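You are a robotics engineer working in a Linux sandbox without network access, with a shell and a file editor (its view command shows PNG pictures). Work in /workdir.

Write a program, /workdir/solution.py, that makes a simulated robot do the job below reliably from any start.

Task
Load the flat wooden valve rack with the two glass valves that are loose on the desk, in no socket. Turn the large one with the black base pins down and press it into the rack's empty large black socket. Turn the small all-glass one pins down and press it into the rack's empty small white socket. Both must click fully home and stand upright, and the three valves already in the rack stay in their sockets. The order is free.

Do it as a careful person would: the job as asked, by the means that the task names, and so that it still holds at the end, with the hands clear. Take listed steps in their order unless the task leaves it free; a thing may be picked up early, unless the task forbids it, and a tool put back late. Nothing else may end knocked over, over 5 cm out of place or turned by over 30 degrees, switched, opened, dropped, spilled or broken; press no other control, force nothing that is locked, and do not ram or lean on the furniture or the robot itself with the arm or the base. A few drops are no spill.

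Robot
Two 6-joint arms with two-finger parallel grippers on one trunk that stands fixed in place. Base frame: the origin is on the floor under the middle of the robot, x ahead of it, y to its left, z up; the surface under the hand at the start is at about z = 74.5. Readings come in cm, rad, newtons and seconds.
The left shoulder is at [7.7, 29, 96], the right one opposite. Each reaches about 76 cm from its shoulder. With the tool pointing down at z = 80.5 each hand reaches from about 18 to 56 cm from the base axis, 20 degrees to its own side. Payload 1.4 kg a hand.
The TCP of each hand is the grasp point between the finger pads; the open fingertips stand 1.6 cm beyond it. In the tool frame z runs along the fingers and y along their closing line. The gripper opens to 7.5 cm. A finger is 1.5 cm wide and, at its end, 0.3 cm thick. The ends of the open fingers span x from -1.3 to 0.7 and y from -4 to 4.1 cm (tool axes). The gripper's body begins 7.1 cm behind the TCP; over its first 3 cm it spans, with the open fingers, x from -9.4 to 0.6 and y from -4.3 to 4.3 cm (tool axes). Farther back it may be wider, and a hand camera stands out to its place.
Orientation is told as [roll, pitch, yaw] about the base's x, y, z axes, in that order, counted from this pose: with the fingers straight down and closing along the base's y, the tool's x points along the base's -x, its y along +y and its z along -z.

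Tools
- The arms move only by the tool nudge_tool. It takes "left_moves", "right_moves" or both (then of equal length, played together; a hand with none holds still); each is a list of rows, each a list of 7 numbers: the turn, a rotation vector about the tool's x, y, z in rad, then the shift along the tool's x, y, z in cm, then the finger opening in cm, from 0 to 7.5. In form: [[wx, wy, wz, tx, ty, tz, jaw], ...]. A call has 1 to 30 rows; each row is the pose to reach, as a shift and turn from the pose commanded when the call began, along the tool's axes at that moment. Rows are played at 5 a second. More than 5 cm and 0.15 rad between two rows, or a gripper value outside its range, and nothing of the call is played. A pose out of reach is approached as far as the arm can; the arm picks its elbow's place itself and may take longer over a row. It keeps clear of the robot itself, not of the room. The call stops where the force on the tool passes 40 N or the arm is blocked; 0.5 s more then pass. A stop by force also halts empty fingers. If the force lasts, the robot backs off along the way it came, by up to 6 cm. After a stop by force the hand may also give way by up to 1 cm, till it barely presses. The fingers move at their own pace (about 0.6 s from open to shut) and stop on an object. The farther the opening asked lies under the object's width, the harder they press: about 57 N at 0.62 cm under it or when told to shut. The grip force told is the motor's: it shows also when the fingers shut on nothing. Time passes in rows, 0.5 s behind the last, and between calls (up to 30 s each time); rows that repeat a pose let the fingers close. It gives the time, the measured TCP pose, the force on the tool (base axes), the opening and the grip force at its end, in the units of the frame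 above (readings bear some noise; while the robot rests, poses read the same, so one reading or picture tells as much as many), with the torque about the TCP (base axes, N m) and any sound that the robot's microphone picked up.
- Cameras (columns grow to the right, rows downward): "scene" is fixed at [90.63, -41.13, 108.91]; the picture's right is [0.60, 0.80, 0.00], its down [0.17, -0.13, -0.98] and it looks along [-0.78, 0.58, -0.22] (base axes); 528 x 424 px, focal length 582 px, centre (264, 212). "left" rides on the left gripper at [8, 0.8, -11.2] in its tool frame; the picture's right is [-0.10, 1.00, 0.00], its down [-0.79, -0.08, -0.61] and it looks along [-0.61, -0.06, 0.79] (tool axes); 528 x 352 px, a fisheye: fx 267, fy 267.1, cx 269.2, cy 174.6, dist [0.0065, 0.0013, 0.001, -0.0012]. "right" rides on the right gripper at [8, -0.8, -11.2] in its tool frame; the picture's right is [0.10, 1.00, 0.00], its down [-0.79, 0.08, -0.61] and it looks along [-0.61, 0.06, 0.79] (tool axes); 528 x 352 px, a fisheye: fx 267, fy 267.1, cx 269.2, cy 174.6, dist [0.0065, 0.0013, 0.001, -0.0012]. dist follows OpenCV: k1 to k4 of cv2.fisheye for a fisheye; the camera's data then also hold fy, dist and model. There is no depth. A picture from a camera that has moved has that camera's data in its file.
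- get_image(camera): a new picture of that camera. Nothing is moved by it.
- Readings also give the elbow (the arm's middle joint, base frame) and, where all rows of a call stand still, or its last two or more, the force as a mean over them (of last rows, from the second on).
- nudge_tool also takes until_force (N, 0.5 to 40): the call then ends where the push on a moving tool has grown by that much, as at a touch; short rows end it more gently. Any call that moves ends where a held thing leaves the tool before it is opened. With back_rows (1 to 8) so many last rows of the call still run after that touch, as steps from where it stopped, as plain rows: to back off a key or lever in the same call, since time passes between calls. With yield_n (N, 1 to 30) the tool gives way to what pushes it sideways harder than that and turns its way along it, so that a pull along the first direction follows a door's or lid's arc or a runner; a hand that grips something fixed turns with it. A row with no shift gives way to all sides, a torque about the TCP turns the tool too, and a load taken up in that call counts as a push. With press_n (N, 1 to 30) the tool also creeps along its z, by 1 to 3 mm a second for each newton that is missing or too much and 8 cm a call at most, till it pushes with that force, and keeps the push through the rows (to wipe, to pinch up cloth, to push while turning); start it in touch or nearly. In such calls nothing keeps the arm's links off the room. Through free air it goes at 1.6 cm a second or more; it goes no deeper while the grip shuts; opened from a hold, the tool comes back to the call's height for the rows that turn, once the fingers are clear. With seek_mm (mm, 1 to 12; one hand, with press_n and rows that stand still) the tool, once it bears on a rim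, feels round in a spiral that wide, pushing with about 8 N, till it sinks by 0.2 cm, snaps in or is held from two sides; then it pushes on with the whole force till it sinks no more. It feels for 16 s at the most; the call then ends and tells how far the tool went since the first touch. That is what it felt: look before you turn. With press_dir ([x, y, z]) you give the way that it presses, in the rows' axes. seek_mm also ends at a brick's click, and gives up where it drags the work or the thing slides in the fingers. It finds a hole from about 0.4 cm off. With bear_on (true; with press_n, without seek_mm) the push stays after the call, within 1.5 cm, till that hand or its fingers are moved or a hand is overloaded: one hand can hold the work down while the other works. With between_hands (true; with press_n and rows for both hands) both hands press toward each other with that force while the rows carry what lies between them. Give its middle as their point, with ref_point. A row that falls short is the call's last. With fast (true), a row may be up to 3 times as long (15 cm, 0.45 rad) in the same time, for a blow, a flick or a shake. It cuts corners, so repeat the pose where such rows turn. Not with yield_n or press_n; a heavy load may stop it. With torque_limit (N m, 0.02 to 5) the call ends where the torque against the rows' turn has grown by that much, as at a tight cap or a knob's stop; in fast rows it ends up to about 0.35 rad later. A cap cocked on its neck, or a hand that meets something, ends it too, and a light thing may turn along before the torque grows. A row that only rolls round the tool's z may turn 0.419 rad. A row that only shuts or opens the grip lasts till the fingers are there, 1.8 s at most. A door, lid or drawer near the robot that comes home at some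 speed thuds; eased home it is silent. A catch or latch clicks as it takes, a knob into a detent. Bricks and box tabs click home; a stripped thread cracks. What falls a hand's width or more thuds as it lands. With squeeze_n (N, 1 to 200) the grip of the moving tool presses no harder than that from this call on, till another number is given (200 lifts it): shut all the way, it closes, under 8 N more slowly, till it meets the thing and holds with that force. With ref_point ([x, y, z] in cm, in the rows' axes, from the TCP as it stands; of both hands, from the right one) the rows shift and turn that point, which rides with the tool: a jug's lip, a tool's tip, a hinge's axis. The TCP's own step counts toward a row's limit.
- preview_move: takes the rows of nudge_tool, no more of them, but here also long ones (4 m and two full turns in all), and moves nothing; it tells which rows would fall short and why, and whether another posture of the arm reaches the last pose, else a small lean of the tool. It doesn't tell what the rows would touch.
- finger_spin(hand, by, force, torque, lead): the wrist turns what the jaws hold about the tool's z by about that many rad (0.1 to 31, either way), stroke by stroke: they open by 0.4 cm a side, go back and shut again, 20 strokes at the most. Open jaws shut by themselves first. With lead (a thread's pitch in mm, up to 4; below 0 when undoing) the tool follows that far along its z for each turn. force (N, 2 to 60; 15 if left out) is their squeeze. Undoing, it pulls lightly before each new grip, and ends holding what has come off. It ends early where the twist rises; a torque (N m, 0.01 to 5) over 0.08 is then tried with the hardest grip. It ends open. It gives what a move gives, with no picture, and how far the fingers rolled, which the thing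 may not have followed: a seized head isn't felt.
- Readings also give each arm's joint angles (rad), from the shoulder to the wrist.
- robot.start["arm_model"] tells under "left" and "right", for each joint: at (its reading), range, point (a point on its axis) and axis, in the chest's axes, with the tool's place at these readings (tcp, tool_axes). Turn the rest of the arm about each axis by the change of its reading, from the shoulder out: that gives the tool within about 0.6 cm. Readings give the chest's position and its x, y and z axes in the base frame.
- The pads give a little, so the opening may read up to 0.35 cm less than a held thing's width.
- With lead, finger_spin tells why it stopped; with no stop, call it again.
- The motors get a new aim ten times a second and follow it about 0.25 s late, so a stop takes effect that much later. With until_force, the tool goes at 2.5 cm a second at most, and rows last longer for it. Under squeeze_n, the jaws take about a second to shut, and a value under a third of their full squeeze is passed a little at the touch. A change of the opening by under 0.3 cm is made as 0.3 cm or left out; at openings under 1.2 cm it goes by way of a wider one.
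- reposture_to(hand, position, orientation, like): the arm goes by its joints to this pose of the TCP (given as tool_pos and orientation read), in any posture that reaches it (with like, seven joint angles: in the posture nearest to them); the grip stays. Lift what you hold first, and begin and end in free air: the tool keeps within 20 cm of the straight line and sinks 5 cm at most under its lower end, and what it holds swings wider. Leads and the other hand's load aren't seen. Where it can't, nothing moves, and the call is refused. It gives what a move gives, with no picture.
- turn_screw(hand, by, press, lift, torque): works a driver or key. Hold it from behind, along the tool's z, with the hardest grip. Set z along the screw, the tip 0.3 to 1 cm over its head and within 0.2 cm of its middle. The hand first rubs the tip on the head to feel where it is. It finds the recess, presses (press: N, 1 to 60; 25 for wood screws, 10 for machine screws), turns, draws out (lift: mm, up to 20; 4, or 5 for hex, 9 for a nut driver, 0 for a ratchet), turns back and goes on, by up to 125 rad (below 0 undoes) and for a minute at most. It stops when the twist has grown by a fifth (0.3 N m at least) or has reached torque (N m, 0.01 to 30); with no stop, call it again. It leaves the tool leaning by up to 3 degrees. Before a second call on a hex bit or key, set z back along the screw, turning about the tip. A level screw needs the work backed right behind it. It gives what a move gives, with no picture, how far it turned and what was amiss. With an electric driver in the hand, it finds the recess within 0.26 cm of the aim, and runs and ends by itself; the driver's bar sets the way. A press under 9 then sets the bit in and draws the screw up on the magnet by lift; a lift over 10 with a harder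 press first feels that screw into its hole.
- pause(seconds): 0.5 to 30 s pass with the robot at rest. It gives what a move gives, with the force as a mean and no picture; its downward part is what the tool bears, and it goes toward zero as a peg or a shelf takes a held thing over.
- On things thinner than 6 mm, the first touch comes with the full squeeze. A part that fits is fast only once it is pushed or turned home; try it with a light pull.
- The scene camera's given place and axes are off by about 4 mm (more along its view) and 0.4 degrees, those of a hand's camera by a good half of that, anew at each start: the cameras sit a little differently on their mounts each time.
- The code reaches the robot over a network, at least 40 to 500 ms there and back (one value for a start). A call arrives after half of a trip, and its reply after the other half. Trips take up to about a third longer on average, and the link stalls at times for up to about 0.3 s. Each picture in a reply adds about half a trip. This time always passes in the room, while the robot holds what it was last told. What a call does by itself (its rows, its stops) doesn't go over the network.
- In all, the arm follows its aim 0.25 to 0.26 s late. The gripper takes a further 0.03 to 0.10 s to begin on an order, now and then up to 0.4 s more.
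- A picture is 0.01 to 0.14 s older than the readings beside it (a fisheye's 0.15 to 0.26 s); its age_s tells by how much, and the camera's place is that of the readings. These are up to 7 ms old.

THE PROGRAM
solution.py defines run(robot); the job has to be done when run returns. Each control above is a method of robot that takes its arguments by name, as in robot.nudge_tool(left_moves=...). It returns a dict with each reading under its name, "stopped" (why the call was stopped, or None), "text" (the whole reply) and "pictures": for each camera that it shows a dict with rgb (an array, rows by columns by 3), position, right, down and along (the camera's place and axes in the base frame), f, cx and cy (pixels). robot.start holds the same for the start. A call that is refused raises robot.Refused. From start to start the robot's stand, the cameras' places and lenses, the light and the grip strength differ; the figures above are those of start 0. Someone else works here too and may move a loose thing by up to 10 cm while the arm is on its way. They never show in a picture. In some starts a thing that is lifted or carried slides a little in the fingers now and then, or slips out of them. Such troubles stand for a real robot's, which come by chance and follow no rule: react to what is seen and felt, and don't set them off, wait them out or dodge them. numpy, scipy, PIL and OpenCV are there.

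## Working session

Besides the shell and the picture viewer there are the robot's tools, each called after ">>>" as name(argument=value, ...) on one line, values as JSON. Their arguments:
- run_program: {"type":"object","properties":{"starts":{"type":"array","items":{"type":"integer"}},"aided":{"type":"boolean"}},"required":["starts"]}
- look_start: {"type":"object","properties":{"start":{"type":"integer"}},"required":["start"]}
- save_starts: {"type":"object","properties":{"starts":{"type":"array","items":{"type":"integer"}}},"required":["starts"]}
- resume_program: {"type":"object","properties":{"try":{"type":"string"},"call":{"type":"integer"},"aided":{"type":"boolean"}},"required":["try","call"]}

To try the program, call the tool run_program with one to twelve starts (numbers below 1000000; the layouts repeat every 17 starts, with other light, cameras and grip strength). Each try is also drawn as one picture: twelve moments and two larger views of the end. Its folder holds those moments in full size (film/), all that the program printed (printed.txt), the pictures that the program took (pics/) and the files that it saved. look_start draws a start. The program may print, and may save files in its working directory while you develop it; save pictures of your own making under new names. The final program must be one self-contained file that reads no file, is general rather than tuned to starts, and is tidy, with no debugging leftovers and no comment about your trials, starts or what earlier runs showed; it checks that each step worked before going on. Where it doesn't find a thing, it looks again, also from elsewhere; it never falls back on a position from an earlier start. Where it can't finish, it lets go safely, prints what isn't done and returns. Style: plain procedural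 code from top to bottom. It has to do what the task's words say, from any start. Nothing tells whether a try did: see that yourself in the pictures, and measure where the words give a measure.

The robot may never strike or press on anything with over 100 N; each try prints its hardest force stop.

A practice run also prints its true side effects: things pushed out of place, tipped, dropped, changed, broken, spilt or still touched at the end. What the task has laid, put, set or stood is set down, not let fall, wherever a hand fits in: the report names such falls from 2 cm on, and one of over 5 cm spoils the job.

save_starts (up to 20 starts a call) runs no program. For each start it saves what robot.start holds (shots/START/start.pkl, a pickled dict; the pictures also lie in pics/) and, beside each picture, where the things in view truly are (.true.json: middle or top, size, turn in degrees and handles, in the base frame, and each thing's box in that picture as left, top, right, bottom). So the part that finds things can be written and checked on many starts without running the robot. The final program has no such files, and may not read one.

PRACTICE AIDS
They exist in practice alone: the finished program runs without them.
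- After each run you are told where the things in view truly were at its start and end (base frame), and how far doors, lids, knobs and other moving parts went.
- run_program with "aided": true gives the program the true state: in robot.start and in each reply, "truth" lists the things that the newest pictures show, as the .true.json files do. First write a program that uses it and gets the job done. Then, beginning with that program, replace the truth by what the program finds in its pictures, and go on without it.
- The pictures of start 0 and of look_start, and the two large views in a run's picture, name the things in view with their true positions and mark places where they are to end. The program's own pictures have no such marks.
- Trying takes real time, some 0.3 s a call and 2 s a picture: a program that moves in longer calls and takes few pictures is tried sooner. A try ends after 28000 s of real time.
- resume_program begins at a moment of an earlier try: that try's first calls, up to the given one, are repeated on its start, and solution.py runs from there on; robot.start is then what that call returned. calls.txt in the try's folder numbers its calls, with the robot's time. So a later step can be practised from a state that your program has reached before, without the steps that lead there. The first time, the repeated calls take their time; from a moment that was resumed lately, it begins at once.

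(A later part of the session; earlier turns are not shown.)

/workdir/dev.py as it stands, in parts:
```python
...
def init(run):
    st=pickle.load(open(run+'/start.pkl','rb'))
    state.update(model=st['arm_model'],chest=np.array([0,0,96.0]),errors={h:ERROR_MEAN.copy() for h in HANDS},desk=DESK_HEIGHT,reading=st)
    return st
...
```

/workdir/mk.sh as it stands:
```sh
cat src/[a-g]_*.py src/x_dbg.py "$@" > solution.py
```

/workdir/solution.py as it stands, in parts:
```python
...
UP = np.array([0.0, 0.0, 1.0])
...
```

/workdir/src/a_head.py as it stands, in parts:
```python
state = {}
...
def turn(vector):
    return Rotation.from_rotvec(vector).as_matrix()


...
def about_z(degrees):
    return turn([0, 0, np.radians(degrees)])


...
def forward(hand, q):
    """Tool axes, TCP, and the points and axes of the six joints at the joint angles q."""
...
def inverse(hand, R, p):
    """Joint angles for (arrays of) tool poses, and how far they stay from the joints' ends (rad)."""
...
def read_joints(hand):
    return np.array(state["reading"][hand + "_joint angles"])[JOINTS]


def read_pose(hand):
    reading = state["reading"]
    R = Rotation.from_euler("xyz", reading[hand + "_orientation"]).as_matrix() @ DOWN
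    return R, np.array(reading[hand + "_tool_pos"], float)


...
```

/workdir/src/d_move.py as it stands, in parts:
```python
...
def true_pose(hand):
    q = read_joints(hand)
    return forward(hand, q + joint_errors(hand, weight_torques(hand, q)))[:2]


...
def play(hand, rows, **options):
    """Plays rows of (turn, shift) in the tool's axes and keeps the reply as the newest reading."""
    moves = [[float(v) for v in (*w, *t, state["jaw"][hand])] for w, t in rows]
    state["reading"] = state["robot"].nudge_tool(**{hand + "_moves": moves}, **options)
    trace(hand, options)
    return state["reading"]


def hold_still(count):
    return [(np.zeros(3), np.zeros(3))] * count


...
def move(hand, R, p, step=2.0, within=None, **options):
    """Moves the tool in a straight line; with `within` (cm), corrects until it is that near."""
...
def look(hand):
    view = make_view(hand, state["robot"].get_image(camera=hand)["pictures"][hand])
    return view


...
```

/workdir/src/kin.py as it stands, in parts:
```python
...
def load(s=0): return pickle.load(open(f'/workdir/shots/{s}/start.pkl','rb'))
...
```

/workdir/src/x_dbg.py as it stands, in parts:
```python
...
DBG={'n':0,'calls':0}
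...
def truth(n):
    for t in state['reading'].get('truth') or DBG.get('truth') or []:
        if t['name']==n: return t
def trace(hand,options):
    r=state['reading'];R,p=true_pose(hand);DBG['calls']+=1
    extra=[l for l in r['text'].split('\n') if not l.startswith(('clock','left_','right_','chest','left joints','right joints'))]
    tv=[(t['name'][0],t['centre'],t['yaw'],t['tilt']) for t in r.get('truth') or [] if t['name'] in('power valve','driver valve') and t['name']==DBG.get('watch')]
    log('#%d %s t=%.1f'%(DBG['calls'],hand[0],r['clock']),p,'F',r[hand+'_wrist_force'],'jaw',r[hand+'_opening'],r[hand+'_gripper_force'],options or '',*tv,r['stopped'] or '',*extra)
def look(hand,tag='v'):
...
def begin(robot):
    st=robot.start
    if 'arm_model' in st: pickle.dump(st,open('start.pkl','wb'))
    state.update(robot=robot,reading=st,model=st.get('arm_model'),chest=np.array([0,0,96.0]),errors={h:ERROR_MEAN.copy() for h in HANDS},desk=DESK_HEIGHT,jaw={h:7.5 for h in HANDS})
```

View /workdir/v/a.png

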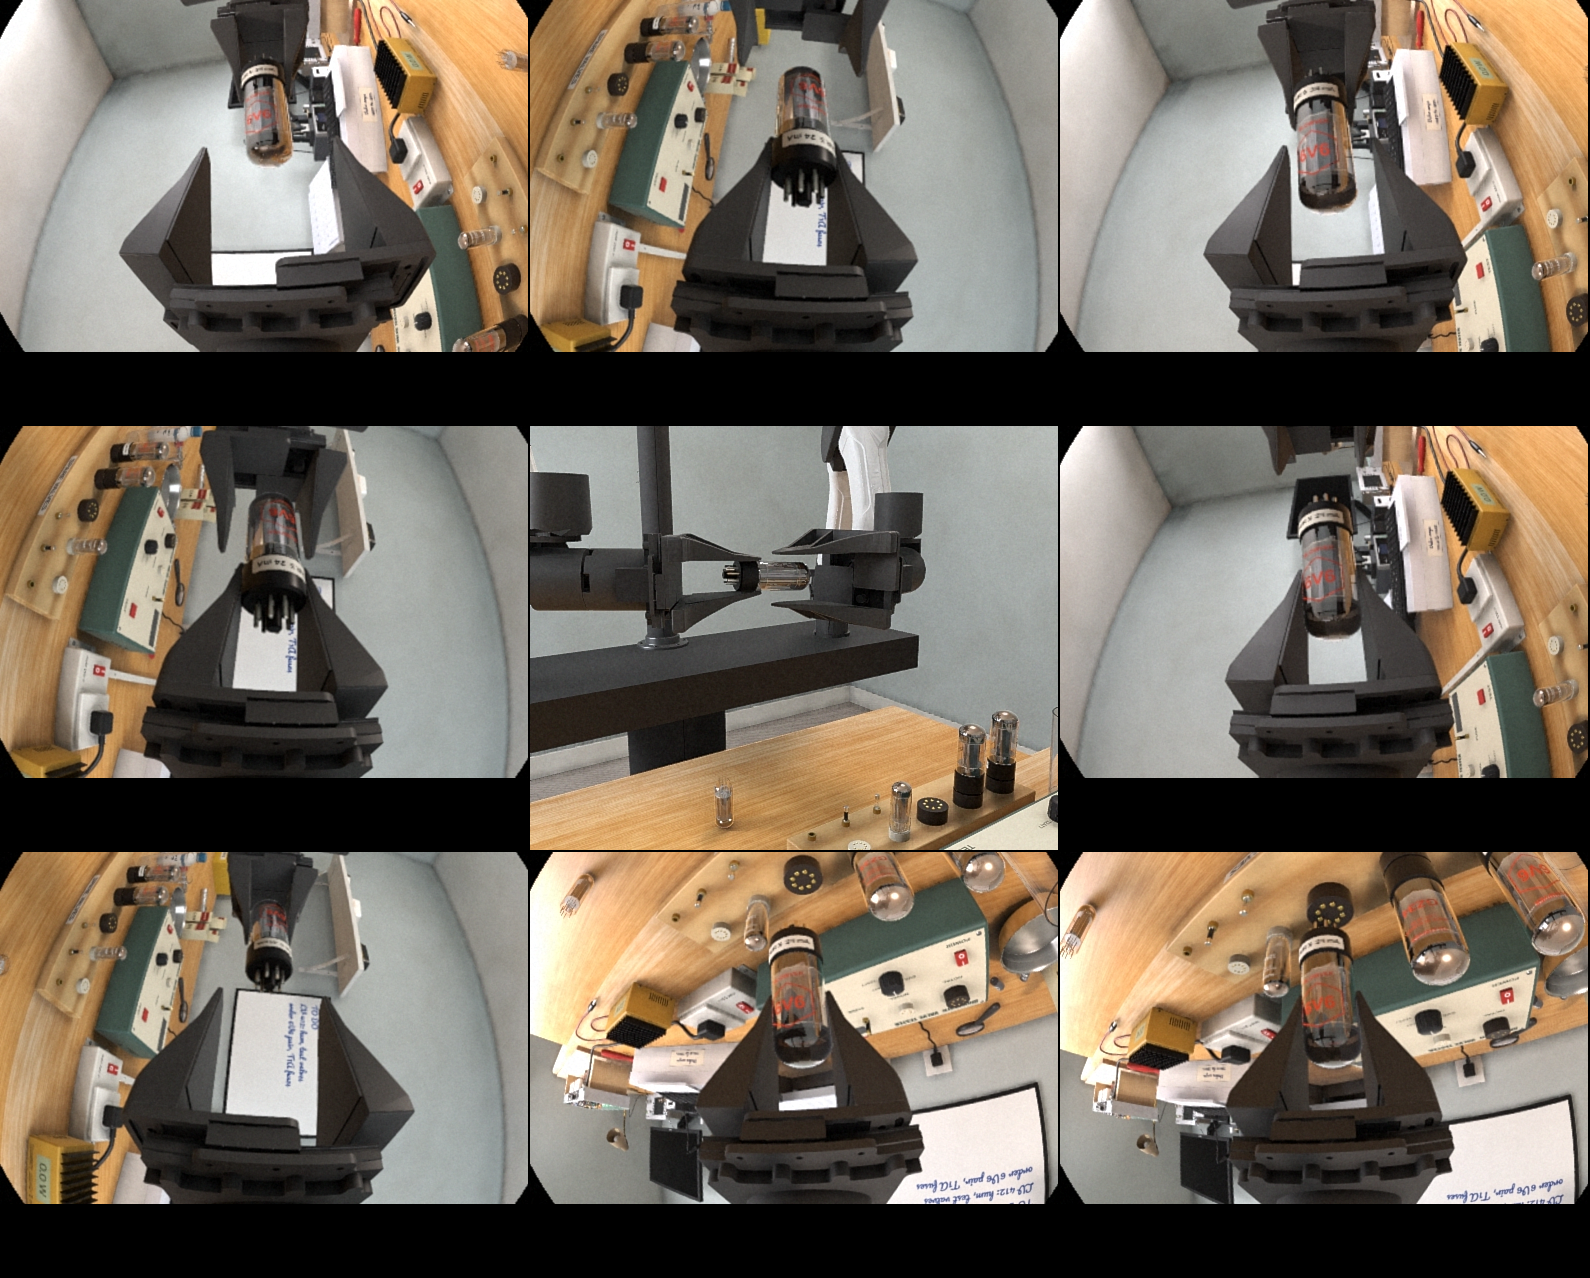

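```bash
cd /workdir; cat > e5h.py <<'E'
def restore(robot,run):
    begin(robot);st,d,T,shift=pickle.load(open('/workdir/runs/'+run+'/ctx.pkl','rb'));state.update(st);DBG.update(d)
    play('left',hold_still(1))
    return T,shift
def servo(name,sock,off,h,dyaw=0,n=4):
    L=DBG['T'][name]['size'][2];s=DBG['T'][sock]
    goal=np.array(s['centre']);goal[2]=s['foot_top_z'][1]+L/2+h;goal[:2]+=off
    for k in range(n):
        c=np.array(truth(name)['centre']);R,p=true_pose('left')
        if k and np.linalg.norm(c-goal)<0.08: break
        move('left',about_z(dyaw if k==0 else 0)@R,p+goal-c,step=1)
def press(n,rows=10,**kw):
    R,p=true_pose('left')
    return play('left',hold_still(rows),press_n=n,press_dir=[round(float(v),3) for v in R.T@-UP],**kw)
E
cat > e5.py <<'E'
def run(robot):
    T,shift=restore(robot,'007_start0')
    servo('power valve','right octal rack socket',[0,0],0.5)
    look('left','a')
    for k in range(3): press(8,5)
    look('left','b')
    for k in range(3): press(20,5)
    look('left','c')
    press(30,10);look('left','c');look('scene','c')
    print(open('log.txt').read())
E
sh mk.sh e5h.py e5.py
```

```text
(no output)
```

>>> resume_program(try="007_start0", call=70, aided=true)

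```text
start 0: the program ran to its end; ended at 153 s after 14 calls; force stops 0; side effects: power valve is still touched; picture: runs/008_start0/film.png
truly, at the start (base frame, cm): right octal rack socket middle [53.0, 5.0, 77.5], turned -90.0 degrees; right noval rack socket middle [53.5, -6.0, 77.1], turned -90.0 degrees; power valve middle [38.0, 2.0, 79.2], turned -90.0 degrees; driver valve middle [38.0, -12.0, 77.3], turned -90.0 degrees; spare rectifier valve middle [53.0, 11.0, 81.5], turned -90.0 degrees; spare power valve middle [53.0, 17.0, 81.7], turned -90.0 degrees; glass fuse middle [48.7, 1.0, 77.9], turned -90.0 degrees; blackened fuse middle [48.7, -3.5, 77.9], turned -90.0 degrees; valve rack middle [51.5, 5.0, 75.6], turned -90.0 degrees; spare preamp valve middle [53.5, -0.5, 79.8], turned -90.0 degrees; glass beaker middle [58.0, 25.5, 80.0], turned -90.0 degrees; valve type knob middle [66.1, 7.0, 82.9], turned to -0.0 degrees (shut -50.0, open 100.0); dummy load middle [55.7, -34.0, 78.1], turned -90.0 degrees; lid middle [62.5, 36.0, 85.3], turned -80.0 degrees; speaker plug middle [47.8, -42.0, 75.2], turned -177.0 degrees; amplifier plug middle [65.5, -22.8, 79.3], turned -90.0 degrees
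truly, at the end (base frame, cm): right octal rack socket middle [53.0, 5.0, 77.5], turned -90.0 degrees; right noval rack socket middle [53.5, -6.0, 77.1], turned -90.0 degrees; power valve middle [59.5, 2.1, 79.0], turned 90.0 degrees; spare preamp valve middle [53.5, -0.5, 79.8], turned -90.0 degrees; valve type knob middle [66.1, 7.0, 82.9], turned to -0.0 degrees (shut -50.0, open 100.0); test button middle [66.7, -4.5, 82.2], slid to -0.0 (shut 0.0, open 0.2); valve rack middle [51.5, 5.0, 75.6], turned -90.0 degrees; glass fuse middle [48.7, 1.0, 77.9], turned -90.0 degrees; spare rectifier valve middle [53.0, 11.0, 81.5], turned -90.0 degrees; valve tester middle [72.0, 4.5, 78.2], turned -90.0 degrees; blackened fuse middle [48.7, -3.5, 77.9], turned -90.0 degrees; spare power valve middle [53.0, 17.0, 81.7], turned -90.0 degrees; bench outlet switch middle [65.9, -15.0, 78.4], turned to -12.0 degrees (shut -12.0, open 12.0); glass beaker middle [58.0, 25.5, 80.0], turned -90.0 degrees; amplifier plug middle [65.5, -22.8, 79.3], turned -90.0 degrees; driver valve middle [38.0, -12.0, 77.3], turned -90.0 degrees
truly, parts that move: valve type knob turns from -50 (shut) to 100 (open) degrees: -0 at the start, -0 to -0 on the way, -0 at the end; test button slides from 0 (shut) to 2 (open) mm: -0 at the start, -0 to -0 on the way, -0 at the end; bench outlet switch turns from -12 (shut) to 12 (open) degrees: -12 at the start, -12 to -12 on the way, -12 at the end; valve tester switch turns from -12 (shut) to 12 (open) degrees: -12 at the start, -12 to -12 on the way, -12 at the end
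#71 l t=133.2 [51.77  5.37 86.03] F [-0.7, -1.0, 0.7] jaw 2.98 33.6  ('p', [52.8, 4.7, 84.2], 89.0, 2) 
#72 l t=134.6 [51.87  5.62 85.3 ] F [0.0, -0.8, 2.1] jaw 2.98 34.1  ('p', [53.0, 5.0, 83.5], 89.0, 2) 
#73 look 29 left a
#74 l t=137.1 [52.51  5.41 84.83] F [1.8, -1.1, 3.8] jaw 2.98 33.7 {'press_n': 8, 'press_dir': [0.502, 0.0, 0.865]} ('p', [53.6, 4.7, 83.0], 89.0, 3) 
#75 l t=138.9 [52.93  5.19 84.74] F [0.4, -1.5, 7.3] jaw 2.98 32.9 {'press_n': 8, 'press_dir': [0.525, -0.002, 0.851]} ('p', [54.1, 4.4, 83.0], 89.0, 4) 
#76 l t=140.8 [53.21  5.03 84.73] F [-0.4, -1.0, 9.0] jaw 2.98 33.0 {'press_n': 8, 'press_dir': [0.543, -0.003, 0.84]} ('p', [54.4, 4.3, 83.0], 90.0, 4) 
#77 look 30 left b
#78 l t=143.3 [53.98  4.72 83.12] F [-4.5, 2.4, 9.9] jaw 2.97 32.3 {'press_n': 20, 'press_dir': [0.557, -0.003, 0.83]} ('p', [55.2, 3.9, 81.6], 91.0, 1) 
#79 l t=145.3 [54.95  4.24 82.77] F [-2.4, 1.1, 13.4] jaw 2.95 32.3 {'press_n': 20, 'press_dir': [0.584, -0.004, 0.812]} ('p', [56.1, 3.4, 81.4], 93.0, 5) 
#80 l t=147.2 [56.23  3.57 82.49] F [-3.1, 0.7, 13.5] jaw 2.95 31.4 {'press_n': 20, 'press_dir': [0.625, -0.002, 0.781]} ('p', [57.4, 2.8, 81.2], 93.0, 8) 
#81 look 31 left c
#82 l t=151.2 [58.88  2.55 80.26] F [-2.0, 0.7, 2.8] jaw 2.97 32.4 {'press_n': 30, 'press_dir': [0.674, -0.002, 0.738]} ('p', [59.5, 2.1, 79.0], 90.0, 31) stopped in row 10 (left hand): the arm was blocked; the commanded pose is now the measured one stops so far: 1 stopped in row 10 (left hand): the arm was blocked; the commanded pose is now the measured one
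#83 look 32 left c
#84 look 33 scene c
```

```bash
cd /workdir; python3 - <<'E'
s=open('src/d_move.py').read()
s=s.replace("    trace(hand, options)\n","    trace(hand, options, moves) #DBG\n")
open('src/d_move.py','w').write(s)
s=open('src/x_dbg.py').read()
s=s.replace("def trace(hand,options):\n","def trace(hand,options,moves):\n    pickle.dump((hand,options,moves,{k:v for k,v in state['reading'].items() if k!='pictures'}),open('moves.pkl','ab'))\n")
s=s.replace("r['stopped'] or '',*extra","*extra")
open('src/x_dbg.py','w').write(s)
E
cat > e5.py <<'E'
def run(robot):
    T,shift=restore(robot,'007_start0')
    R,p=true_pose('left');p=p+[-3,0,7]
    move('left',R,p)
    rng=np.random.default_rng(0)
    def rel(d,w=np.zeros(3),n=1,hold=2):
        R,_=read_pose('left');play('left',[(R.T@w*k/n,R.T@np.array(d,float)*k/n) for k in list(range(1,n+1))+[n]*hold])
    for ax in range(3):
        for s in [1]*5+[-1]*8+[1]*3: rel(np.eye(3)[ax]*s*0.15)
    for k in range(20): rel(rng.normal(size=3)*0.7,rng.normal(size=3)*0.03,2)
E
sh mk.sh e5h.py e5.py
```

```text
(no output)
```

>>> resume_program(try="007_start0", call=70, aided=true)

```text
start 0: the program ran to its end; ended at 241 s after 70 calls; force stops 0; side effects: power valve is still touched; picture: runs/009_start0/film.png
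truly, at the start (base frame, cm): right octal rack socket middle [53.0, 5.0, 77.5], turned -90.0 degrees; right noval rack socket middle [53.5, -6.0, 77.1], turned -90.0 degrees; power valve middle [38.0, 2.0, 79.2], turned -90.0 degrees; driver valve middle [38.0, -12.0, 77.3], turned -90.0 degrees; spare rectifier valve middle [53.0, 11.0, 81.5], turned -90.0 degrees; spare power valve middle [53.0, 17.0, 81.7], turned -90.0 degrees; glass fuse middle [48.7, 1.0, 77.9], turned -90.0 degrees; blackened fuse middle [48.7, -3.5, 77.9], turned -90.0 degrees; valve rack middle [51.5, 5.0, 75.6], turned -90.0 degrees; spare preamp valve middle [53.5, -0.5, 79.8], turned -90.0 degrees; glass beaker middle [58.0, 25.5, 80.0], turned -90.0 degrees; valve type knob middle [66.1, 7.0, 82.9], turned to -0.0 degrees (shut -50.0, open 100.0); dummy load middle [55.7, -34.0, 78.1], turned -90.0 degrees; lid middle [62.5, 36.0, 85.3], turned -80.0 degrees; speaker plug middle [47.8, -42.0, 75.2], turned -177.0 degrees; amplifier plug middle [65.5, -22.8, 79.3], turned -90.0 degrees
truly, at the end (base frame, cm): right octal rack socket middle [53.0, 5.0, 77.5], turned -90.0 degrees; right noval rack socket middle [53.5, -6.0, 77.1], turned -90.0 degrees; power valve middle [49.9, 8.8, 93.8], turned 108.0 degrees; spare rectifier valve middle [53.0, 11.0, 81.5], turned -90.0 degrees; spare power valve middle [53.0, 17.0, 81.7], turned -90.0 degrees; spare preamp valve middle [53.5, -0.5, 79.8], turned -90.0 degrees; glass fuse middle [48.7, 1.0, 77.9], turned -90.0 degrees; valve rack middle [51.5, 5.0, 75.6], turned -90.0 degrees; valve type knob middle [66.1, 7.0, 82.9], turned to -0.0 degrees (shut -50.0, open 100.0); blackened fuse middle [48.7, -3.5, 77.9], turned -90.0 degrees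; valve tester switch middle [66.4, 15.0, 82.3], turned to -12.0 degrees (shut -12.0, open 12.0); glass beaker middle [58.0, 25.5, 80.0], turned -90.0 degrees; test button middle [66.7, -4.5, 82.2], slid to -0.0 (shut 0.0, open 0.2); valve tester middle [72.0, 4.5, 78.2], turned -90.0 degrees; driver valve middle [38.0, -12.0, 77.3], turned -90.0 degrees; lid middle [62.5, 36.0, 85.3], turned -80.0 degrees
truly, parts that move: valve type knob turns from -50 (shut) to 100 (open) degrees: -0 at the start, -0 to -0 on the way, -0 at the end; test button slides from 0 (shut) to 2 (open) mm: -0 at the start, -0 to -0 on the way, -0 at the end; valve tester switch turns from -12 (shut) to 12 (open) degrees: -12 at the start, -12 to -12 on the way, -12 at the end; bench outlet switch turns from -12 (shut) to 12 (open) degrees: -12 at the start, -12 to -12 on the way, -12 at the end
```

```bash
cd /workdir; cat >> dev.py <<'E'
def loadm(run):
    f=open(run+'/moves.pkl','rb');out=[]
    while True:
        try: out.append(pickle.load(f))
        except EOFError: return out
def jac(h,q):
    R,p,P,A=forward(h,q);return np.vstack([np.cross(A,p-P).T/100,A.T])
E
cat > k1.py <<'E'
from dev import *
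init('runs/007_start0');L=loadm('runs/009_start0');h='left'
Q=[];TAU=[];P=[];D=[];F=[]
Rc,pc=np.eye(3),np.zeros(3)
for _,o,mv,r in L:
    state['reading']=r;q=read_joints(h);Q.append(q);F.append(r[h+'_wrist_force']);TAU.append(jac(h,q).T@np.r_[r[h+'_wrist_force'],r[h+'_wrist_torque']]);P.append(read_pose(h)[1])
    pc=pc+Rc@mv[-1][3:6];Rc=Rc@turn(mv[-1][:3]);D.append((Rc,pc))
Q,TAU,P=map(np.array,(Q,TAU,P))
def qc(x):
    R0,p0=forward(h,Q[0]+x[:6])[:2]
    return inverse(h,np.array([R0@d[0] for d in D]),np.array([p0+R0@d[1] for d in D]))[0]
def res(x): return ((Q-qc(x))-TAU*x[6:12]-x[12:18]).ravel()
s=least_squares(lambda x:np.r_[res(x),x[:6]*0.01,x[12:]*0.01],np.zeros(18));x=s.x
print('K',1/x[6:12],'bias',np.degrees(x[12:]),'res',np.degrees(res(x).reshape(-1,6).std(0)),'e std',np.degrees((Q-qc(x)).std(0)),'tau std',TAU.std(0))
E_=np.degrees(Q-qc(x))
for i in list(range(1,18))+list(range(34,50)): print(i,P[i]-P[i-1],E_[i],np.array(F[i]))
E
python3 k1.py
```

```text
K [ 248.28 -297.6   166.57 -195.54 -196.82   20.36] bias [ 0.07 -4.09  0.68  0.22  1.33  0.12] res [0.13 0.48 0.22 0.19 0.19 0.15] e std [0.15 0.48 0.39 0.29 0.19 0.2 ] tau std [0.31 0.31 0.92 0.74 0.1  0.05]
1 [-3.18  0.25  5.33] [-0.08 -3.45  0.83 -0.08  1.16 -0.17] [ 2.5 -0.5 -1. ]
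2 [ 0.07 -0.02  0.12] [ 0.02 -3.77  1.06 -0.16  1.21 -0.09] [-2.2  0.   0. ]
3 [ 0.14 -0.06  0.33] [ 0.11 -4.09  1.06 -0.07  1.25 -0.01] [-2.2  1.8 -0.1]
4 [ 0.18 -0.08  0.25] [ 0.08 -4.42  1.06 -0.15  1.24  0.07] [-2.4  0.9 -0.5]
5 [0.11 0.06 0.23] [ 0.06 -4.74  1.12 -0.06  1.28  0.09] [-3.8  1.7  0. ]
6 [ 0.2  -0.07  0.27] [ 0.15 -4.96  1.02 -0.14  1.32  0.17] [-5.1  3.3  0.3]
7 [ 0.   -0.02  0.01] [ 0.06 -4.63  0.49  0.11  1.28  0.09] [ 1.6 -0.8  0. ]
8 [-0.13  0.02 -0.19] [-0.03 -4.3   0.32  0.25  1.24  0.01] [ 2.2 -2.4  0.9]
9 [-0.21  0.03 -0.28] [-0.01 -3.98  0.2   0.44  1.25 -0.01] [ 2.5 -1.   0.5]
10 [-0.09  0.04 -0.15] [ 0.02 -3.65 -0.02  0.52  1.21 -0.09] [ 4.  -2.5  0.2]
11 [-0.15  0.02 -0.14] [-0.08 -3.45 -0.13  0.71  1.16 -0.17] [ 4.7 -2.7  1.3]
12 [-0.16  0.06 -0.14] [-0.05 -3.3   0.05  0.61  1.12 -0.25] [ 5.1 -1.7  0.1]
13 [-0.14 -0.04  0.05] [-0.09 -3.27 -0.16  0.8   1.19 -0.1 ] [ 5.3 -2.  -0.5]
14 [-0.14  0.01  0.  ] [-0.07 -3.3  -0.26  0.76  1.25 -0.07] [ 6.  -2.9  1.3]
15 [ 0.01  0.01 -0.01] [ 0.03 -3.62  0.35  0.57  1.19 -0.1 ] [ 2.6 -1.5  0.2]
16 [ 0.02  0.04 -0.01] [ 0.   -3.93  0.85  0.38  1.23 -0.02] [-0.1  0.2 -0.2]
17 [ 0.07 -0.01  0.12] [ 0.1  -4.25  1.13  0.19  1.28  0.06] [-2.2  1.5 -0.3]
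34 [-0.02  0.05  0.  ] [ 0.1  -4.27  0.56 -0.02  1.39  0.18] [ 0.5  0.1 -0.6]
35 [-0.07  0.06 -0.04] [ 0.1  -4.24  0.85 -0.17  1.39  0.18] [-0.8  0.   0.1]
36 [-0.03  0.    0.17] [ 0.11 -4.21  0.74  0.14  1.39  0.18] [-3.4  1.4 -0.7]
37 [-0.05 -0.04  0.05] [ 0.22 -4.18  0.81 -0.02  1.4   0.19] [-2.7  1.7  0.1]
38 [-0.02  0.07  0.1 ] [ 0.11 -4.15  0.93  0.    1.4   0.19] [-2.7  1.1 -0.3]
39 [0.02 0.01 0.01] [ 0.11 -4.18  0.64  0.33  1.4   0.19] [-0.3  0.1 -0.5]
40 [ 0.02 -0.03  0.  ] [ 0.11 -4.21  0.34  0.54  1.39  0.18] [ 0.9 -0.6  0. ]
41 [ 0.02 -0.05 -0.14] [ 0.1  -4.24  0.34  0.46  1.39  0.18] [ 2.  -1.2  0.6]
42 [ 0.02  0.04 -0.06] [ 0.1  -4.28  0.23  0.55  1.39  0.18] [ 3.3 -1.3  0.7]
43 [ 0.    0.03 -0.13] [ 0.1  -4.31  0.28  0.59  1.39  0.17] [ 1.9 -2.   0.9]
44 [ 0.01 -0.04 -0.14] [ 0.09 -4.35  0.4   0.51  1.39  0.17] [ 2.6 -1.5  0.4]
45 [-0.06 -0.01 -0.15] [ 0.2  -4.39  0.3   0.54  1.39  0.17] [ 2.  -2.3  1.3]
46 [ 0.01  0.02 -0.13] [ 0.09 -4.43  0.42  0.46  1.38  0.16] [ 1.1 -1.3  0.8]
47 [0.01 0.02 0.  ] [ 0.09 -4.39  0.7   0.14  1.39  0.17] [ 0.4 -0.5 -0.1]
48 [-0.05  0.   -0.01] [ 0.21 -4.35  0.86 -0.01  1.39  0.17] [-2.7  0.9  0.2]
49 [ 0.04 -0.03  0.1 ] [ 0.1  -4.31  0.97 -0.1   1.39  0.17] [-3.5  2.2 -0.1]
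```

```bash
cd /workdir; cat >> k1.py <<'E'
print()
R0,p0=forward(h,Q[0])[:2]
QC=inverse(h,np.array([R0@d[0] for d in D]),np.array([p0+R0@d[1] for d in D]))[0]
for i in list(range(1,19)): print(i,np.degrees(Q[i]-Q[i-1]),np.degrees(QC[i]-QC[i-1]),TAU[i],np.array(L[i][3]['left_wrist_torque']))
E
python3 k1.py | tail -18
```

```text
1 [ 1.6  -7.85  0.    9.51  0.8   1.09] [ 1.81 -9.37 -0.89 10.23  0.92  1.56] [-0.32  0.4  -0.28 -0.45  0.07 -0.12] [-0.01  0.01 -0.1 ]
2 [ 0.    0.   -0.29  0.11  0.    0.  ] [-0.1   0.32 -0.5   0.19 -0.05 -0.08] [ 0.61  0.07  0.48  0.43 -0.25  0.04] [-0.04  0.02 -0.05]
3 [ 0.    0.   -0.52  0.29  0.    0.  ] [-0.1   0.32 -0.51  0.19 -0.05 -0.08] [-0.21  0.09  0.69  0.59  0.05 -0.02] [-0.04 -0.04 -0.02]
4 [-0.11  0.   -0.52  0.11 -0.06  0.  ] [-0.1   0.32 -0.51  0.19 -0.05 -0.08] [ 0.24  0.3   0.78  0.6  -0.13  0.04] [-0.06  0.01 -0.02]
5 [-0.11  0.   -0.46  0.29  0.   -0.06] [-0.09  0.32 -0.52  0.19 -0.05 -0.08] [ 0.23  0.08  0.99  0.9  -0.08  0.02] [-0.02 -0.03 -0.01]
6 [ 0.    0.11 -0.63  0.11  0.    0.  ] [-0.09  0.33 -0.52  0.19 -0.05 -0.08] [-0.16 -0.02  1.35  1.31  0.02  0.03] [-0.05  0.    0.  ]
7 [0.   0.   0.   0.06 0.   0.  ] [ 0.09 -0.33  0.52 -0.19  0.05  0.08] [-0.04 -0.05 -0.44 -0.41  0.   -0.01] [-0.01  0.   -0.01]
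8 [ 0.    0.    0.34 -0.06  0.    0.  ] [ 0.09 -0.32  0.51 -0.19  0.05  0.08] [ 0.46 -0.52 -1.06 -0.77 -0.12  0.05] [0.03 0.   0.04]
9 [0.11 0.   0.4  0.   0.06 0.06] [ 0.1  -0.32  0.51 -0.19  0.05  0.08] [-0.17 -0.28 -0.79 -0.6   0.03 -0.04] [ 0.01  0.05 -0.03]
10 [ 0.11  0.    0.29 -0.11  0.    0.  ] [ 0.1  -0.32  0.51 -0.19  0.05  0.08] [ 0.12 -0.27 -1.27 -1.11 -0.05 -0.04] [-0.01 -0.02 -0.04]
11 [ 0.   -0.11  0.4   0.    0.    0.  ] [ 0.1  -0.32  0.5  -0.19  0.05  0.08] [-0.   -0.74 -1.74 -1.28 -0.05  0.  ] [-0.01  0.09 -0.01]
12 [ 0.11 -0.17  0.69 -0.29  0.    0.  ] [ 0.1  -0.31  0.5  -0.19  0.05  0.08] [-0.53 -0.22 -1.36 -1.19  0.12 -0.06] [-0.04  0.04 -0.03]
13 [ 0.06 -0.29  0.29  0.    0.11  0.23] [ 0.1  -0.31  0.5  -0.18  0.05  0.08] [-0.4   0.13 -1.17 -1.15  0.09 -0.11] [ 0.02  0.08 -0.08]
14 [ 0.11 -0.34  0.4  -0.23  0.11  0.11] [ 0.1  -0.31  0.49 -0.18  0.05  0.08] [-0.23 -0.81 -2.09 -1.58  0.05 -0.07] [ 0.01  0.05 -0.04]
15 [ 0.    0.    0.11  0.   -0.11 -0.11] [-0.1   0.31 -0.49  0.18 -0.05 -0.08] [ 0.01 -0.16 -0.8  -0.66 -0.02 -0.02] [ 0.01  0.04 -0.02]
16 [-0.11  0.    0.    0.    0.    0.  ] [-0.1   0.31 -0.5   0.18 -0.05 -0.08] [-0.03  0.14  0.16  0.1  -0.01 -0.02] [ 0.01  0.04 -0.03]
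17 [ 0.    0.   -0.23  0.    0.    0.  ] [-0.1   0.31 -0.5   0.19 -0.05 -0.08] [-0.06  0.25  0.79  0.64  0.02 -0.03] [ 0.01  0.01 -0.03]
18 [-0.06  0.    0.    0.    0.    0.  ] [-0.16 -0.19  0.3  -0.11 -0.09 -0.14] [-0.01  0.21  0.04 -0.05  0.01  0.04] [0.01 0.03 0.04]
```

```bash
cd /workdir; cat > k2.py <<'E'
exec(open('k1.py').read().split('def res(')[0])
F=np.array(F);T=np.array([l[3]['left_wrist_torque'] for l in L]);J=np.array([jac(h,q) for q in Q])
def model(x):
    e=Q-qc(x);tau=e*x[6:12]+x[12:18]
    lam=np.diag([x[18]**2]*3+[x[19]**2]*3)
    return np.linalg.solve(J@J.transpose(0,2,1)+lam,(J@tau[...,None]))[...,0]
def res(x):
    w=model(x);return np.r_[((w[:,:3]-F)/0.5).ravel(),((w[:,3:]-T)/0.02).ravel(),x[:6]/0.02,x[12:18]/1]
s=least_squares(res,np.r_[np.zeros(6),80,80,80,40,10,10,np.zeros(6),0.01,0.5]);x=s.x
print('K',x[6:12],'q0',np.degrees(x[:6]),'b',x[12:18],'lam',x[18:]*100);w=model(x);print((w[:,:3]-F).std(0),F.std(0),(w[:,3:]-T).std(0),T.std(0))
e=np.degrees(Q-qc(x));dq=np.degrees(np.diff(Q,axis=0))
for j in range(6):
    print(j,'moving +',e[1:,j][dq[:,j]>0.25].mean().round(2),e[1:,j][dq[:,j]>0.25].std().round(2),'moving -',e[1:,j][dq[:,j]<-0.25].mean().round(2),e[1:,j][dq[:,j]<-0.25].std().round(2),'range',e[:,j].min().round(2),e[:,j].max().round(2))
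for i in range(50,70): print(np.degrees(Q[i]-Q[i-1]),e[i])
E
python3 k2.py
```

```text
K [ 70.16  39.16 165.23  -8.    60.54  78.3 ] q0 [ 0.07  0.97 -0.93 -0.25 -0.64  0.51] b [-0.04 -0.07 -3.69  0.06 -0.96  0.68] lam [  0.02 340.56]
[1.44 0.86 0.7 ] [2.99 1.69 0.59] [0.02 0.03 0.02] [0.03 0.04 0.03]
0 moving + -0.24 0.06 moving - 0.24 0.1 range -0.3 0.38
1 moving + -0.84 0.07 moving - 0.69 0.16 range -0.96 0.91
2 moving + 0.72 0.23 moving - 1.54 0.21 range 0.25 1.89
3 moving + -0.11 0.16 moving - 0.44 0.18 range -0.4 0.86
4 moving + 0.55 0.18 moving - 1.09 0.23 range 0.33 1.35
5 moving + -0.84 0.18 moving - -0.29 0.08 range -1.3 -0.2
[ 0.23  0.   -0.29  0.11  0.92  0.17] [-0.08  0.32  1.33  0.08  0.68 -0.81]
[-1.43 -0.4   2.69 -4.13 -1.43 -0.17] [ 0.24  0.47  1.19  0.24  1.32 -0.4 ]
[ 0.4  -3.5   8.31 -6.07 -0.57  0.4 ] [-0.28  0.86  0.83  0.42  1.01 -0.68]
[ 0.   -0.23  0.17  0.    1.89 -0.74] [-0.3   0.68  0.77  0.4   0.42 -0.41]
[-0.29  0.    1.2  -3.09 -0.29  0.  ] [ 0.19  0.33  0.64  0.44  1.18 -0.71]
[ 0.63 -0.17  0.92  0.    1.09  0.8 ] [-0.13  0.71  0.84 -0.18  0.82 -0.73]
[ 1.89 -1.15  0.69  0.17  4.98  1.83] [-0.25  0.82  0.58  0.09  0.33 -0.54]
[-0.8   1.15 -4.81  4.7   0.17  2.46] [ 0.38 -0.76  1.32 -0.21  0.84 -0.71]
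[-2.41  0.4  -0.46 -0.4  -1.66  0.  ] [ 0.3  -0.93  1.89 -0.06  1.33 -0.85]
[ 0.29 -1.43  3.9  -2.46  0.8  -0.86] [-0.23  0.83  0.96  0.45  0.68 -0.23]
[ 0.63 -0.29 -2.01  2.29 -0.63  0.29] [-0.28  0.8   1.52 -0.21  0.71 -0.73]
[-2.23 -0.4  -0.11 -0.8  -3.09  0.92] [ 0.31  0.65  1.31  0.5   1.35 -0.66]
[-0.4  -0.29 -1.32 -0.23 -0.69  1.89] [ 0.13  0.54  1.72  0.35  0.94 -0.84]
[-2.06 -2.01  2.23 -2.06 -2.98 -2.01] [ 0.33  0.65  0.47  0.7   1.22 -0.23]
[ 0.8  -2.69  2.98 -0.63  3.95  0.92] [-0.3   0.5   0.66  0.51  0.34 -0.79]
[-1.03 -1.32  2.69 -1.49 -0.4   0.69] [ 0.07  0.57  0.62  0.47  0.7  -1.3 ]
[-0.11  0.11  0.69 -1.72 -0.4   3.21] [ 0.09 -0.2   0.25  0.86  1.13 -0.97]
[ 0.34 -0.29  1.83 -2.46 -0.06  2.29] [-0.25  0.68  0.8   0.52  0.87 -1.  ]
[ 0.8  -3.32  5.1  -2.12  0.8   0.69] [-0.23  0.42  0.74  0.51  0.71 -0.95]
[ 0.86  0.92 -6.02  5.9   2.01  1.78] [-0.3  -0.83  1.05  0.28  0.37 -0.94]
```

```bash
cd /workdir; cat > k2.py <<'E'
exec(open('k1.py').read().split('def res(')[0])
F=np.array(F);J=np.array([jac(h,q) for q in Q])
def model(x):
    tau=(Q-qc(x))*x[6:12]+x[12:18]
    return np.linalg.solve(J.transpose(0,2,1),tau[...,None])[...,0]
K0=np.array([80,80,80,20,10,10.])
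def res(x):
    w=model(x);return np.r_[((w[:,:3]-F)/0.5).ravel(),x[:6]/0.02,x[12:18]/2,(x[6:12]-K0)/50]
s=least_squares(res,np.r_[np.zeros(6),K0,np.zeros(6)]);x=s.x
print('K',x[6:12],'+-',np.sqrt(np.diag(np.linalg.inv(s.jac.T@s.jac)))[6:12],'q0',np.degrees(x[:6]),'b',x[12:18]);w=model(x);print((w[:,:3]-F).std(0),F.std(0))
E
python3 k2.py
```

```text
K [ 57.51  44.64  41.45 -12.92 -14.2    9.35] +- [13.86  1.98  1.82  3.77 17.54 10.31] q0 [-0.01  0.12 -0.73  0.21  0.23  0.61] b [ 0.03 -0.38 -0.85  0.03  0.1   0.05]
[1.34 0.86 0.67] [2.99 1.69 0.59]
```

```bash
cd /workdir && ls && ls src runs && cat mk.sh && cat src/a_0.py src/a_1const.py src/a_2const.py src/a_head.py
```

```text
c1.py
c2.py
c3.py
c4.py
dev.py
e1.py
e2.py
e3.py
e4.py
e5.py
e5h.py
fit1.py
k1.py
k2.py
mk.sh
mont.py
o1.py
ov.py
pics
runs
s1.py
shots
show_truth.py
solution.py
src
start0
t1.py
t2.py
t3.py
v
view.py
runs:
002_start1
003_start0
004_start0
005_start0
005_start7
006_start0
007_start0
008_start0
009_start0

src:
a_0.py
a_1const.py
a_2const.py
a_head.py
b_cam.py
base.py
c_cal.py
cam.py
d_move.py
e_sock.py
kin.py
x_dbg.py
cat src/[a-g]_*.py src/x_dbg.py "$@" > solution.py
import cv2
import numpy as np
from scipy.ndimage import gaussian_filter, map_coordinates
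from scipy.optimize import least_squares
from scipy.spatial.transform import Rotation

HANDS = ("left", "right")
JOINTS = [0, 1, 3, 4, 5, 6]
UP = np.array([0.0, 0.0, 1.0])
DOWN = np.diag([-1.0, 1.0, -1.0])
FLIP = np.diag([1.0, -1.0, -1.0])

# Gripper, in the tool frame: a finger's corners as (x, outward from the pad, z), and the body.
FINGER = [(-0.3, 0, 1.7), (0.4, 0.3, 1.7), (0.7, 0, 0.0), (0.8, 1.2, -2.5), (0.8, 0, -7.1), (0.8, 2.9, -6.0),
          (-1.4, 0, 0.0), (-6.0, 0, -6.5), (-6.0, 2.9, -6.5)]
PALM = np.array([(x, y, z) for x in (-9.4, 0.6) for y in (-5.0, 5.0) for z in (-7.1, -12.0)])

# The desk in front of the robot, as a grid of cells.
DESK_HEIGHT, DESK_CORNER, DESK_CELLS, CELL = 74.5, np.array([18.0, -30.0]), (240, 560), 0.125

# An arm's errors: joint offsets, joint give (rad per N m), the camera mount's turn and shift.
ERROR_MEAN = np.zeros(18)
ERROR_SPREAD = np.r_[np.radians([2, 2, 2, 3, 3, 3]), np.radians([0.01, 0.15, 0.2, 0.6, 0.6, 0.6]), [0.004] * 3, [0.2] * 3]
PLAY_SPREAD = np.radians([0.15, 0.1, 0.1, 0.2, 0.2, 0.2])


HAND_POINTS = np.array([(x, side * (3.75 + out), z) for x, out, z in FINGER for side in (-1, 1)] + list(PALM)
                       + [(x, y, z) for x in (6, 10) for y in (-2.8, 2.8) for z in (-9.2, -13.2)]
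                       + [(x, y, -20) for x in (-9, 0) for y in (-5, 5)])

# Survey poses of the left hand (the right one's are mirrored): yaw, lean, sideways tip, x, y, z.
SURVEY = [(0, 0, 0, 34, 10, 95), (-70, 10, 0, 38, 9, 93), (35, 15, 0, 38, 12, 93), (-25, 25, 0, 48, 8, 94),
          (-100, 25, 0, 40, 2, 94), (-20, 15, 30, 40, 4, 95), (-40, 15, -30, 38, 12, 95)]


# The two kinds of valve and their sockets (cm). Lengths run along the valve from its glass top.
LARGE = {"name": "large valve", "radius": 1.5, "body": 8.05, "length": 9.4, "pin_end": 9.15,
         "ring": 0.87, "pins": np.arange(0, 360, 45.0), "socket_radius": 1.62, "socket_top": 3.8, "dark": True}
SMALL = {"name": "small valve", "radius": 1.05, "body": 4.95, "length": 5.6, "pin_end": 5.6,
         "ring": 0.585, "pins": np.arange(36, 360, 36.0), "socket_radius": 1.1, "socket_top": 3.1, "dark": False}


state = {}


# ---------------------------------------------------------------- geometry

def turn(vector):
    return Rotation.from_rotvec(vector).as_matrix()


def turn_of(matrix):
    return Rotation.from_matrix(matrix).as_rotvec()


def about_z(degrees):
    return turn([0, 0, np.radians(degrees)])


def unit(vector):
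    return vector / np.linalg.norm(vector, axis=-1, keepdims=True)


def nearest_turn(matrix):
    u, _, v = np.linalg.svd(np.array(matrix, float))
    return u @ v


def leaning(yaw, lean):
    """Tool axes with the fingers down, leaning by `lean` degrees toward the heading `yaw`."""
    return about_z(yaw) @ turn([0, -np.radians(lean), 0]) @ DOWN


# ---------------------------------------------------------------- arms

def forward(hand, q):
    """Tool axes, TCP, and the points and axes of the six joints at the joint angles q."""
    model, chest = state["model"][hand], state["chest"]
    R, shift, points, axes = np.eye(3), np.zeros(3), [], []
    for angle, k in zip(q, JOINTS):
        axis, point = unit(np.array(model["axis"][k])), np.array(model["point"][k])
        points.append(R @ point + shift + chest)
        axes.append(R @ axis)
        step = turn(axis * (angle - model["at"][k]))
        shift, R = shift + R @ (point - step @ point), R @ step
    tool = nearest_turn(model["tool_axes"]).T
    return R @ tool, R @ model["tcp"] + shift + chest, np.array(points), np.array(axes)


def inverse(hand, R, p):
    """Joint angles for (arrays of) tool poses, and how far they stay from the joints' ends (rad)."""
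    model = state["model"][hand]
    P, A, at, ends = (np.array(model[k])[JOINTS] for k in ("point", "axis", "at", "range"))
    side, out = A[0, 2], np.cross(A[1], UP)
    wrist = P[4] + A[4] * np.dot(P[5] - P[4], A[4])
    chain = np.array([P[1], P[2], P[3], wrist]) - P[0]
    chain = np.c_[chain @ out, chain[:, 2]]
    links = np.diff(chain, axis=0)
    length, slope = np.linalg.norm(links, axis=1), np.arctan2(*links.T) % (2 * np.pi)
    slope[0] = np.arctan2(*links[0])
    W = p + R @ (np.array(model["tool_axes"]) @ (wrist - model["tcp"])) - P[0] - state["chest"]
    heading, z = np.arctan2(W[..., 1], W[..., 0]), R[..., 2]
    radial = np.stack([np.cos(heading), np.sin(heading), 0 * heading], -1)
    pitch = (np.arctan2((z * radial).sum(-1), z[..., 2]) + 1) % (2 * np.pi) - 1
    swing = np.arcsin(np.clip((z * np.cross(UP, radial)).sum(-1), -1, 1))
    r = np.hypot(W[..., 0], W[..., 1]) - length[2] * np.sin(pitch) - chain[0, 0]
    h = W[..., 2] - length[2] * np.cos(pitch) - chain[0, 1]
    cosine = (r * r + h * h - length[0] ** 2 - length[1] ** 2) / (2 * length[0] * length[1])
    bend = np.arccos(np.clip(cosine, -1, 1))
    lift = np.arctan2(r, h) - np.arctan2(length[1] * np.sin(bend), length[0] + length[1] * np.cos(bend))
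    x = radial * np.cos(pitch)[..., None] - UP * np.sin(pitch)[..., None]
    roll = np.arctan2((np.cross(x, R[..., 0]) * z).sum(-1), (x * R[..., 0]).sum(-1))
    q = np.stack([side * heading, at[1] + lift - slope[0], at[2] + bend - slope[1] + slope[0],
                  at[3] + pitch - lift - bend - slope[2] + slope[1], np.pi / 2 - side * swing, side * roll], -1)
    margin = np.minimum(np.minimum(q - ends[:, 0], ends[:, 1] - q).min(-1), bend - 0.2)
    return q, np.where(np.abs(cosine) < 1, margin, -np.abs(cosine))


def read_joints(hand):
    return np.array(state["reading"][hand + "_joint angles"])[JOINTS]


def read_pose(hand):
    reading = state["reading"]
    R = Rotation.from_euler("xyz", reading[hand + "_orientation"]).as_matrix() @ DOWN
    return R, np.array(reading[hand + "_tool_pos"], float)


def weight_torques(hand, q):
    """Rough torques (N m) that the arm's own weight puts on its joints."""
    R, _, P, A = forward(hand, q)
    masses = [(1, 1.4, (P[1] + P[2]) / 2), (2, 1.0, (P[2] + P[3]) / 2), (3, 0.5, P[4]), (5, 0.9, P[5] + 4 * R[:, 2])]
    return np.array([sum(-0.0981 * mass * A[j] @ np.cross(at - P[j], UP) for last, mass, at in masses if last >= j)
                     for j in range(6)])
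```

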